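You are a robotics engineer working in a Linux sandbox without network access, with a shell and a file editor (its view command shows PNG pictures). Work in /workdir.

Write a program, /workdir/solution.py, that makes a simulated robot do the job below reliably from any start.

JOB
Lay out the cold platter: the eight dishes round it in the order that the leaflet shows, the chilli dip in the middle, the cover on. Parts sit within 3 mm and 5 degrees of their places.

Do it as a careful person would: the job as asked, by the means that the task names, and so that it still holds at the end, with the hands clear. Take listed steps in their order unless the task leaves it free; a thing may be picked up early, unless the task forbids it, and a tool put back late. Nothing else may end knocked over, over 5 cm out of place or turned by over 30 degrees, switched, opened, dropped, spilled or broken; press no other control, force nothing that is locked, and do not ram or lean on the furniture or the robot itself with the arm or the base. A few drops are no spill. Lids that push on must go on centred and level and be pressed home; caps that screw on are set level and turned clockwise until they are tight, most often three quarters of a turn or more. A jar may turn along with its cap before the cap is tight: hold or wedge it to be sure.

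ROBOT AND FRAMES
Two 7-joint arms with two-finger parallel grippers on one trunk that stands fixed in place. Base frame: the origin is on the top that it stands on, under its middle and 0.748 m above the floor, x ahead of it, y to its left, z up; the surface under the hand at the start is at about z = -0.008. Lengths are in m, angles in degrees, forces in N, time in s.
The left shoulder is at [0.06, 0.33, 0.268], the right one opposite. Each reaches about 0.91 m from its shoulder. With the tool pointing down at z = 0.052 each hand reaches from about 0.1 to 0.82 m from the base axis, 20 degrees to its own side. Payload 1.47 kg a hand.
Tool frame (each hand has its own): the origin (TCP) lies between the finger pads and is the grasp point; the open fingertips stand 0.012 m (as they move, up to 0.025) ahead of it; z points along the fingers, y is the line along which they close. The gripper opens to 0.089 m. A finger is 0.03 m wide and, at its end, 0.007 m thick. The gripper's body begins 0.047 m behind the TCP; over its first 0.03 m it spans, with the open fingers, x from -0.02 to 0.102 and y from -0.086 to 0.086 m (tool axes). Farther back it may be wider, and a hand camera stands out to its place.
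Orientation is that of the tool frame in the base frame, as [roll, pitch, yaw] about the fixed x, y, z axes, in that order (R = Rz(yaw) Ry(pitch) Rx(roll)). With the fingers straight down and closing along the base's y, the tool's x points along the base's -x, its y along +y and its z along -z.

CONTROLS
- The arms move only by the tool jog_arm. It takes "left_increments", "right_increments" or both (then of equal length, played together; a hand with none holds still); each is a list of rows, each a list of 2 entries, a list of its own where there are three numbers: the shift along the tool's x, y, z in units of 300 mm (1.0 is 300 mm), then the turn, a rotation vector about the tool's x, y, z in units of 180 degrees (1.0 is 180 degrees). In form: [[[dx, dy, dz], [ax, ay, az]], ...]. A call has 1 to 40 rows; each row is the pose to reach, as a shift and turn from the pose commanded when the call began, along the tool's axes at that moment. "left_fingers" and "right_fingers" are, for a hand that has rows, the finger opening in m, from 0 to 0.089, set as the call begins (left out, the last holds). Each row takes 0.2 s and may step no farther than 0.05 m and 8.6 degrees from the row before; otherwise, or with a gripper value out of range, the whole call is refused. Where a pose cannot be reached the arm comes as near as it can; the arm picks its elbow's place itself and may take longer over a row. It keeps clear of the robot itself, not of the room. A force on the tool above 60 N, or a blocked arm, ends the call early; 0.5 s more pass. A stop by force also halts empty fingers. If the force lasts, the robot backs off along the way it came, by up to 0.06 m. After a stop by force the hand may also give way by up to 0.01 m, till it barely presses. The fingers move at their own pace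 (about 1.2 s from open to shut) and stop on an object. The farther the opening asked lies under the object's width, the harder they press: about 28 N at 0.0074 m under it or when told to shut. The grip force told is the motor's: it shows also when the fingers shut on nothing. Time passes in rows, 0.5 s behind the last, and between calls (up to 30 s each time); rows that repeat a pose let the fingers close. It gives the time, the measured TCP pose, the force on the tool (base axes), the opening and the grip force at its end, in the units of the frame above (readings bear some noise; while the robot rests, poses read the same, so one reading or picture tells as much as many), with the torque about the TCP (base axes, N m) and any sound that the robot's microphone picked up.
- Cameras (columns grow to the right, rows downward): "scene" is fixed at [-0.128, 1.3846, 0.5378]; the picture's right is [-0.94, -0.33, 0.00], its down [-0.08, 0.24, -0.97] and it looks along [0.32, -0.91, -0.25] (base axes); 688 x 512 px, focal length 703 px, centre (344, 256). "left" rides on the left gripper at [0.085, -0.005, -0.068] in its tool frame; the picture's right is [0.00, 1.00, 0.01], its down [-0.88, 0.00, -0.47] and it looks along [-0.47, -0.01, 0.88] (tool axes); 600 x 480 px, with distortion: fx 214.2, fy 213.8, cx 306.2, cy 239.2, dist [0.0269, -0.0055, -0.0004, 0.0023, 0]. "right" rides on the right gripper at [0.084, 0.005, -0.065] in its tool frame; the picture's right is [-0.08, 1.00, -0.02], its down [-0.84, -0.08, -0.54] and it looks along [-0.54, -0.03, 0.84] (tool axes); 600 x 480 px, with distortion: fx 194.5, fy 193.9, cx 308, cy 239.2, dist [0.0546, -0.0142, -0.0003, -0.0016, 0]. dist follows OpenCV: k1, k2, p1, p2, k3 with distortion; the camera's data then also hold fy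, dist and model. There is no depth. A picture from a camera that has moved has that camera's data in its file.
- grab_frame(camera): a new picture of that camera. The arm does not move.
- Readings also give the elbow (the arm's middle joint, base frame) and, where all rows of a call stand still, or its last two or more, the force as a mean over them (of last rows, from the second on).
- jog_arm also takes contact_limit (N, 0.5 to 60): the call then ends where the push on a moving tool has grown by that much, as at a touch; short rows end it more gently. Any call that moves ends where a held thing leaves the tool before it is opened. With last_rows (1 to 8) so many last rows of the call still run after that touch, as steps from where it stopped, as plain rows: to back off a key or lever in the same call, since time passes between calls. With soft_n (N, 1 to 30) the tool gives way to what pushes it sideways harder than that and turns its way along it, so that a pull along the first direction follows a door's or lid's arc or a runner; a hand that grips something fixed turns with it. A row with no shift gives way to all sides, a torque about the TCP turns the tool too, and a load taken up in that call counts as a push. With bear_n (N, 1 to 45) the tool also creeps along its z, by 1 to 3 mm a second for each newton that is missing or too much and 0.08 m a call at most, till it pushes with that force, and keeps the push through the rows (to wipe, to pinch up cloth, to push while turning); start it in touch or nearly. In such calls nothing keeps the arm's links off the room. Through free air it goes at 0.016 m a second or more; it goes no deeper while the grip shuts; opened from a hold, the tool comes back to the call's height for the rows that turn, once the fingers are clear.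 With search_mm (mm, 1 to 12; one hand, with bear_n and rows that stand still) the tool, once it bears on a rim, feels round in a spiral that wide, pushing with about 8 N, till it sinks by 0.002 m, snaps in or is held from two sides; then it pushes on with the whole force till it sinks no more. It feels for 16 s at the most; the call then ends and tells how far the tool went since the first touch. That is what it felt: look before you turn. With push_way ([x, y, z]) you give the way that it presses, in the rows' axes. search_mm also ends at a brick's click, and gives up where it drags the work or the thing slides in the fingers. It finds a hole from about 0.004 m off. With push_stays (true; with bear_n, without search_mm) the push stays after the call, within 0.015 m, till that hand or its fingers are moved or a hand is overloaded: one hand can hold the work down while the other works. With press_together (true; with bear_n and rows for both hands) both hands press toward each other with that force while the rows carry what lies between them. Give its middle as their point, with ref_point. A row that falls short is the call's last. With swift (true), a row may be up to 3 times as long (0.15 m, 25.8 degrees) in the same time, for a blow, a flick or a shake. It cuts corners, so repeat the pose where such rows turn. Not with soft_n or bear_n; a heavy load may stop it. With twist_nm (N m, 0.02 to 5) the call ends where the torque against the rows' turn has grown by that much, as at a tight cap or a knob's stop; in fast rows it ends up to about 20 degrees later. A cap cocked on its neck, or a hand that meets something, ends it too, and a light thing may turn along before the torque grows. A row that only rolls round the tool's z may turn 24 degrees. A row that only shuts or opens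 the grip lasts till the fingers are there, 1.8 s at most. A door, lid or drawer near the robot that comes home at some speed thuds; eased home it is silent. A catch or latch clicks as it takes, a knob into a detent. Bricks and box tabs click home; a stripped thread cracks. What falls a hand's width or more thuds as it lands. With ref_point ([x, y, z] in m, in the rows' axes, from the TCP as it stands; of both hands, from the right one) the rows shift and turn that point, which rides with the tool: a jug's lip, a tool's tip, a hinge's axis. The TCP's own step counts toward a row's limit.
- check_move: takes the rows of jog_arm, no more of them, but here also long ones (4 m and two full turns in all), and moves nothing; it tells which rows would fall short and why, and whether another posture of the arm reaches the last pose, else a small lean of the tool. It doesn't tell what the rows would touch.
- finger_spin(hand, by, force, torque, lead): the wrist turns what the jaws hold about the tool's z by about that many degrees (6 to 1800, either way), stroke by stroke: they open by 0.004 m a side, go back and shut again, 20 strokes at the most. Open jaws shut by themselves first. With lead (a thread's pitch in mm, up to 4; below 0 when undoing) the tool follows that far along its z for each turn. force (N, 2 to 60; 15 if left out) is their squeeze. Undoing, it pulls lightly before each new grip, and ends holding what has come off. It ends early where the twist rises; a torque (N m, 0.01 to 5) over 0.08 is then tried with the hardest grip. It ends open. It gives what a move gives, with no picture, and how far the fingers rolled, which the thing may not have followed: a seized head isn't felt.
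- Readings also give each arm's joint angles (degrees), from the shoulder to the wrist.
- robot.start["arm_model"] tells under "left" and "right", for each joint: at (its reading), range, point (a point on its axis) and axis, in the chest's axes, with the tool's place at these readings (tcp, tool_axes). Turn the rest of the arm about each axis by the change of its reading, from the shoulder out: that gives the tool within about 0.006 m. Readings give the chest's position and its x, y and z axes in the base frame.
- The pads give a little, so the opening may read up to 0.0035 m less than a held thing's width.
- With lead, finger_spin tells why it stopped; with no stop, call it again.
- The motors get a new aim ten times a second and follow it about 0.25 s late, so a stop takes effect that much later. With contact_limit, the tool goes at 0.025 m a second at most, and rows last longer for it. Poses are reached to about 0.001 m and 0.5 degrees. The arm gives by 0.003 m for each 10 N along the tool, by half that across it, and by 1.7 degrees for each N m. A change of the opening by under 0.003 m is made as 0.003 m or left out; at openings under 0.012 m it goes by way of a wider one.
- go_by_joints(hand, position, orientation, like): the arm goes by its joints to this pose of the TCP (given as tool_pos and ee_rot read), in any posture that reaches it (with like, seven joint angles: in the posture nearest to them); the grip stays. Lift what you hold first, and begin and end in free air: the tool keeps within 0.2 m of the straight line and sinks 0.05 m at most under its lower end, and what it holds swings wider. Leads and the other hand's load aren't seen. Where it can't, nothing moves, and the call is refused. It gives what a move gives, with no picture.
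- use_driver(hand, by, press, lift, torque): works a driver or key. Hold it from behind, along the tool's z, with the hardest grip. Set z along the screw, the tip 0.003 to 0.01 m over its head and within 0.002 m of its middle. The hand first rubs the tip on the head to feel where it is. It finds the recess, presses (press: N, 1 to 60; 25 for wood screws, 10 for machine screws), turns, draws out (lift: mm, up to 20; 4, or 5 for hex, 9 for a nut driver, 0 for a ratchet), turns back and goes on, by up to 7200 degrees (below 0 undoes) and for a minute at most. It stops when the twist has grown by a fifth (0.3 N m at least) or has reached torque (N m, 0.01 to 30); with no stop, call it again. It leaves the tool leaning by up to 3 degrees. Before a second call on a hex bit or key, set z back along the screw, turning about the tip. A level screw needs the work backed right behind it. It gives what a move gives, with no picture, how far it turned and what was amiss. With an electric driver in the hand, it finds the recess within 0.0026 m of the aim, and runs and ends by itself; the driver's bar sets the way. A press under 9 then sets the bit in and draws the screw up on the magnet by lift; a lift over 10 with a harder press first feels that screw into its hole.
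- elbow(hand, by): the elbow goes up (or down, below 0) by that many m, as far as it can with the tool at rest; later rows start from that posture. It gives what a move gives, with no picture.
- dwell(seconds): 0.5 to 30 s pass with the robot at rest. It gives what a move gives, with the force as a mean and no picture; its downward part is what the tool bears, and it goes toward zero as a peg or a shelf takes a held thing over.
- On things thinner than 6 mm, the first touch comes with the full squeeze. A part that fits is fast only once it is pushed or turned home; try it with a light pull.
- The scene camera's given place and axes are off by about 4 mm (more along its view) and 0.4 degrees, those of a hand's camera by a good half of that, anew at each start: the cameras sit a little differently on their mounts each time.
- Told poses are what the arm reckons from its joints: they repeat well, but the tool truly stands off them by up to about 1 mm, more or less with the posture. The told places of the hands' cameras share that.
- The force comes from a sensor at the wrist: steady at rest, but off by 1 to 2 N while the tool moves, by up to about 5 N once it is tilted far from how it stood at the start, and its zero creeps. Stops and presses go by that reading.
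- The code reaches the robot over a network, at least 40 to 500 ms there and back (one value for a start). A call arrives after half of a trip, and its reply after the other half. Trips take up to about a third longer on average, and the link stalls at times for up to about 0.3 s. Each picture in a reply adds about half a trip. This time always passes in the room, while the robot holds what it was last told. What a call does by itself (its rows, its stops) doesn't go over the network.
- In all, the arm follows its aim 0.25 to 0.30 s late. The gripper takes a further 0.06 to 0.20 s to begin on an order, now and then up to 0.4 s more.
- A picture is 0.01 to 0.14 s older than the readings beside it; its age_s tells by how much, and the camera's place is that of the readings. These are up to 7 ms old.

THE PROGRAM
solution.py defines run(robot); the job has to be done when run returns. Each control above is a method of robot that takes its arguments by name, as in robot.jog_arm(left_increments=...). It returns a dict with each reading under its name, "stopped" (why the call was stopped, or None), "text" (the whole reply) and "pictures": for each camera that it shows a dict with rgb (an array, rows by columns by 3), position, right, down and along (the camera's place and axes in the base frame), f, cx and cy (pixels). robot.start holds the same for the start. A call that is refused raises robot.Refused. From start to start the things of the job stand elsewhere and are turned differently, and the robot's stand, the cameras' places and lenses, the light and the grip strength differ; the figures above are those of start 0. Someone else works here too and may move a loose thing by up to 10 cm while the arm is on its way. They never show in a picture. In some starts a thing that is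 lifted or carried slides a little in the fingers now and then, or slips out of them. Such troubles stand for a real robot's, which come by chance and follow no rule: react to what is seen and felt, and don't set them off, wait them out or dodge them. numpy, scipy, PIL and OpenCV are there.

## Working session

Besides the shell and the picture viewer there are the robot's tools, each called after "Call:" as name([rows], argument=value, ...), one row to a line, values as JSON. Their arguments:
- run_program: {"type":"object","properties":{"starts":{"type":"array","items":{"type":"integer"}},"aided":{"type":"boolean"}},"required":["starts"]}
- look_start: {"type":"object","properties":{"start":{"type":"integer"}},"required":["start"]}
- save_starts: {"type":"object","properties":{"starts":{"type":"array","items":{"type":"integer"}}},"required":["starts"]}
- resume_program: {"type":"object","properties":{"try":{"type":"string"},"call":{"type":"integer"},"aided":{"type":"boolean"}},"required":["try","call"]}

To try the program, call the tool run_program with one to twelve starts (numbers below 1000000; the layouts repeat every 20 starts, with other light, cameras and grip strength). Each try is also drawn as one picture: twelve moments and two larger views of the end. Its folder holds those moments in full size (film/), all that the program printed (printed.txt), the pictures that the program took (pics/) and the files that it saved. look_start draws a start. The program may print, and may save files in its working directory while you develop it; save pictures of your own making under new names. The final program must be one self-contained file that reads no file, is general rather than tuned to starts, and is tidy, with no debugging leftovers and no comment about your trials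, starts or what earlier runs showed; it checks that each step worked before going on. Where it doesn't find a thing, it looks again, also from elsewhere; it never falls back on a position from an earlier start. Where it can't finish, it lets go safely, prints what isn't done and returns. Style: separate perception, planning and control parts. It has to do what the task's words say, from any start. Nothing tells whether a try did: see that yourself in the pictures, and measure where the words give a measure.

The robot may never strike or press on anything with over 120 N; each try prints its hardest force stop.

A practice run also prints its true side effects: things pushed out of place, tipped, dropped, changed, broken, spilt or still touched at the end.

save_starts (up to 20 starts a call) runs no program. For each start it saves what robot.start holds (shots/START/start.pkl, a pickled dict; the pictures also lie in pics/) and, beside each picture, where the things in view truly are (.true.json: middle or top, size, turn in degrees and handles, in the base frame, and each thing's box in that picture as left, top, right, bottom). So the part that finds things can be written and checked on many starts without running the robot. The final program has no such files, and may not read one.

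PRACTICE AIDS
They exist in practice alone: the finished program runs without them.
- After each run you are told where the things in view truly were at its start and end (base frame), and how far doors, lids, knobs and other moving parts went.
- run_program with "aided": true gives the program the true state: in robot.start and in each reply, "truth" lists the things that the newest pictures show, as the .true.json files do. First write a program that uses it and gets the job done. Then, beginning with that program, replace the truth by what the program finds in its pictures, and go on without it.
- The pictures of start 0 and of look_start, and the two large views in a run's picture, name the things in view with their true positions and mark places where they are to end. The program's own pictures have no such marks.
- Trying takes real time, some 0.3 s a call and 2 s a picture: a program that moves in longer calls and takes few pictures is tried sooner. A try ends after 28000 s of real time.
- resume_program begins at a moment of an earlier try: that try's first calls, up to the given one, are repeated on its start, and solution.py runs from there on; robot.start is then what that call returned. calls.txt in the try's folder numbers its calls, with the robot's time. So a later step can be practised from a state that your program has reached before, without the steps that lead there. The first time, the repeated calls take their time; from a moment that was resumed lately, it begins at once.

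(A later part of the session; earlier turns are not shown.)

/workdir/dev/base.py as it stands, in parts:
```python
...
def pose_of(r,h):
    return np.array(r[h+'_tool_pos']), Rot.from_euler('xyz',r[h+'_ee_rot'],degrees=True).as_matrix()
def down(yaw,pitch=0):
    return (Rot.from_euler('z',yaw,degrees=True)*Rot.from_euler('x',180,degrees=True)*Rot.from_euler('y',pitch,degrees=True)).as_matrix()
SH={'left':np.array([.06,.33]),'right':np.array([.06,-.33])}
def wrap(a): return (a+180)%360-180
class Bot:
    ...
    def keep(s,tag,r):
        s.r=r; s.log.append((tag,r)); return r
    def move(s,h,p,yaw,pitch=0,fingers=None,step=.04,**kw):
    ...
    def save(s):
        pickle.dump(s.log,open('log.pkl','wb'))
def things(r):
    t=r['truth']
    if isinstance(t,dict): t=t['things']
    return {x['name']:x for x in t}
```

View /tmp/m.png

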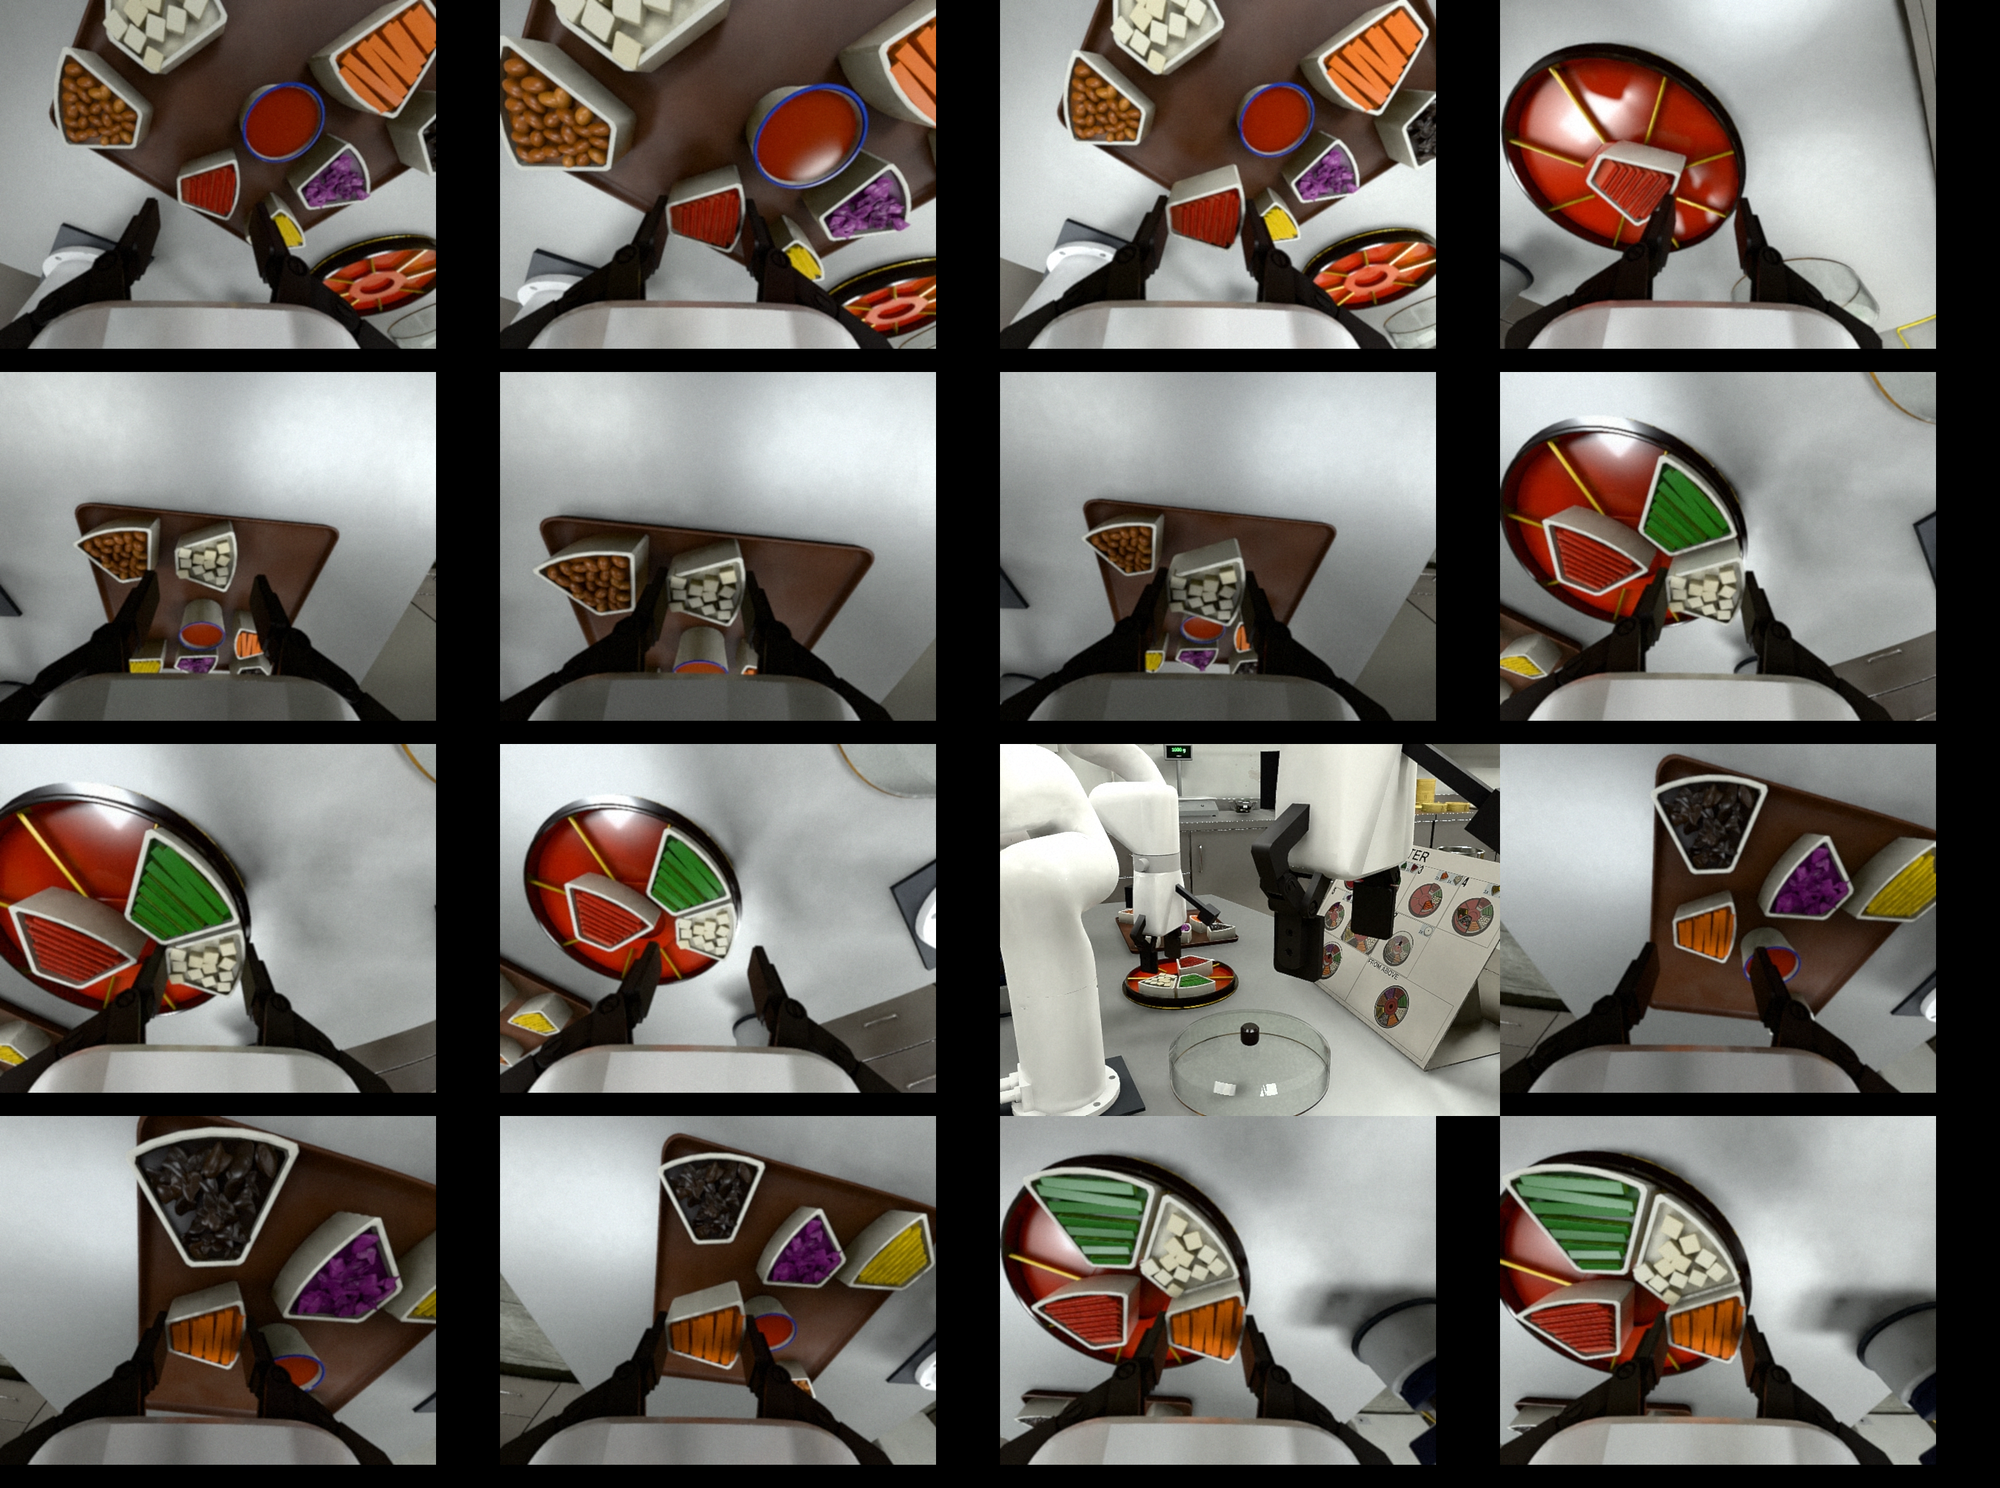

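```bash
cd /workdir; sed -i "s/^        print('move'.*$/        if r['stopped']: print('   STOP',h,np.round((q-p)*1000,1),r['stopped'][:110],r['clock'])/" dev/base.py; cat dev/base.py > solution.py; cat >> solution.py <<'E'
def tip(w): return .012+np.sqrt(.055**2-(.035465-(.0889-w)/2)**2)-.042039
def unit(a): return np.array([np.cos(np.radians(a)),np.sin(np.radians(a)),0])
def az(h,q): return np.degrees(np.arctan2(q[1]-SH[h][1],q[0]-SH[h][0]))
def rad(h,q): return np.linalg.norm(np.array(q[:2])-SH[h])
def run(robot):
    b=Bot(robot); b.log.append(('start',robot.start))
    try: work(robot,b)
    finally: b.save()
def work(robot,b):
    T={}; mount={}
    held=[None]
    def upd(r):
        for n,t in things(r).items():
            if n in T and n!=held[0] and np.linalg.norm(np.subtract(t['centre'],T[n]['centre']))>.003:
                print('   MOVED',n,T[n]['centre'],T[n]['yaw'],'->',t['centre'],t['yaw'],t['tilt'],b.r['clock'])
            T[n]=t
    def look(h,tag): upd(b.look(h,tag))
    upd(robot.start)
    for h in SH:
        p,R=pose_of(robot.start,h); c=robot.start['pictures'][h]
        mount[h]=(R.T@(c['position']-p),R.T@(c['along']-.25*c['down']))
    def view(h,tg,height,yaw,tag,pitch=0):
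        R=down(yaw,pitch); d=R@mount[h][1]
        b.move(h,np.array(tg)+d/d[2]*height-R@mount[h][0],yaw,pitch,fingers=.089); look(h,tag)
    def park(h):
        a=65 if h=='left' else -65
        p,R=pose_of(b.r,h)
        b.move(h,np.r_[SH[h],.28]+.36*unit(a),a)
    P=T['lacquer platter']; pl=np.array(P['centre']); S=P['size'][0]; tz=P['foot_top_z'][0]
    park('left')
    view('right',[.33,-.2,0],.36,90,'survey')
    def calib(h):
        a=az(h,pl)
        for dy,ht,pt in ((90,.24,0),(150,.15,0),(30,.15,0),(-90,.15,0),(-90,.24,20)): view(h,T['lacquer platter']['centre'],ht,a+dy,'calib',pt)
        c=T['lacquer platter']['centre']
        b.move(h,[c[0],c[1],tz+.05],a-90,fingers=.26*S)
        r=b.move(h,[c[0],c[1],tz+.025],a-90,step=.002,contact_limit=4); look(h,'touch')
        print('touch',h,(r[h+'_tool_pos'][2]-tip(r[h+'_gripper_width'])-tz)/S*.225,r[h+'_wrist_force'])
        b.move(h,[c[0],c[1],tz+.15],a-90)
    calib('right')
    if 'platter cover' not in T: view('right',[.3,-.45,0],.36,90,'survey')
    view('right',[.33,-.45,0],.36,0,'survey')
    Lf=T['cold platter leaflet']; fw=unit(Lf['yaw']+90); rt=unit(Lf['yaw'])
    disc=np.array(Lf['centre'])-fw*.075+rt*.1; disc[2]=tz+.045
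    view('right',disc,.2,Lf['yaw']+90+120,'leaflet',-15)
    park('right')
    b.move('left',[.33,.1,.25],0)
    calib('left')
    view('left',[.35,.2,0],.34,-90,'survey')
    for dy in (-90,0,90): view('left',T['brown tray']['centre'],.25,az('left',T['brown tray']['centre'])+dy,'tray')
    cur='left'
    for k,n in enumerate(['roast pork dish','cucumber dish','tofu dish','carrot dish','black fungus dish','pickled radish dish','peanut dish','red cabbage dish','chilli dip pot','platter cover']):
      for attempt in range(4):
        t=T[n]; c=np.array(t['centre']); w=t['size'][1] if k<9 else .024; top=t['foot_top_z'][1]; H=t['size'][2]
        if t['tilt']>12: print('tilted'); break
        def target():
            P=T['lacquer platter']; a=P['yaw']+90-45*k
            return np.array(P['centre'])+(.321*S*unit(a) if k<8 else 0),a-90
        goal,gy=target()
        h=min(SH,key=lambda h:sum(max(0,rad(h,q)-.68,.24-rad(h,q)) for q in (c,goal))+.001*(h!=cur)) if k<9 else 'right'
        if h!=cur:
            p,R=pose_of(b.r,cur); b.move(cur,[p[0],p[1],.2],az(cur,p)); park(cur); cur=h
            b.move(h,[c[0],c[1],.2],az(h,c))
        if k<8:
            fl=min((0,180),key=lambda f:max(abs(wrap(t['yaw']+f-az(h,c))),abs(wrap(gy+f-az(h,goal)))))
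            y0=t['yaw']+fl;y1=gy+fl
        else:
            y0=az(h,c); y1=gy+45*round(wrap(az(h,goal)-gy)/45)
        zg=top-(.08*S-.004 if k<8 else .018)+tip(w)
        print('=====',n,h,b.r['clock'])
        p,R=pose_of(b.r,h)
        b.move(h,[c[0],c[1],zg+.045],y0,fingers=w+.014); look(h,'hover')
        if np.linalg.norm(T[n]['centre']-c)>.003: continue
        r=b.move(h,[c[0],c[1],zg],y0,step=.005,contact_limit=6); upd(r)
        if r['stopped'] or np.linalg.norm(T[n]['centre']-c)>.003:
            b.move(h,[c[0],c[1],zg+.06],y0); continue
        held[0]=n
        r=b.keep('grip',robot.jog_arm(**{h+'_increments':[[[0,0,0],[0,0,0]]],h+'_fingers':w-.012})); print('   grip',r[h+'_gripper_width'],w,r[h+'_grip_force'])
        def rel(r):
            upd(r); p,R=pose_of(b.r,h); return np.round(R.T@(T[n]['centre']-p)*1000,0),T[n]['tilt']
        r0=rel(r)
        lift=.048 if k<9 else .06
        r=b.move(h,[c[0],c[1],zg+lift],y0,step=.015); r1=rel(r)
        if not r['stopped']: r=b.move(h,[goal[0],goal[1],zg+lift],y1)
        if not r['stopped']:
            look(h,'carry'); print('   inhand',r0,r1,rel(r))
            goal,gy=target(); p,R=pose_of(b.r,h); q=goal-(T[n]['centre']-p)
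            r=b.move(h,[q[0],q[1],zg+lift-.005],y1)
        if r['stopped']:
            p,R=pose_of(b.r,h); look(h,'lost'); print('   LOST',T[n]); held[0]=None
            b.move(h,p+[0,0,.06],b.r[h+'_ee_rot'][2],fingers=.089)
            for dy in (-90,90): view(h,T[n]['centre'],.2,az(h,p)+dy,'lost')
            continue
        r=b.move(h,[q[0],q[1],zg-.006],y1,step=.003,contact_limit=5); look(h,'down')
        print('   down',rel(r),round((T[n]['foot_top_z'][0]-tz)/S*225,1))
        r=b.keep('open',robot.jog_arm(**{h+'_increments':[[[0,0,0],[0,0,0]]],h+'_fingers':w+.01}))
        b.move(h,[q[0],q[1],zg+.07],y1); look(h,'placed')
        goal,gy=target(); print('   placed',np.round((T[n]['centre']-goal)[:2]*1000,1),wrap(T[n]['yaw']-gy) if k<8 else '',T[n]['tilt'],round((T[n]['foot_top_z'][0]-tz)/S*225,1))
        held[0]=None
        break
    for dy in (-90,90): view(cur,T['lacquer platter']['centre'],.24,az(cur,pl)+dy,'final')
    park(cur)
E
cp solution.py dev/collect.py; df -h /workdir | tail -1
```

```text
/dev/vda        252G  1.5G   80G   2% /
```

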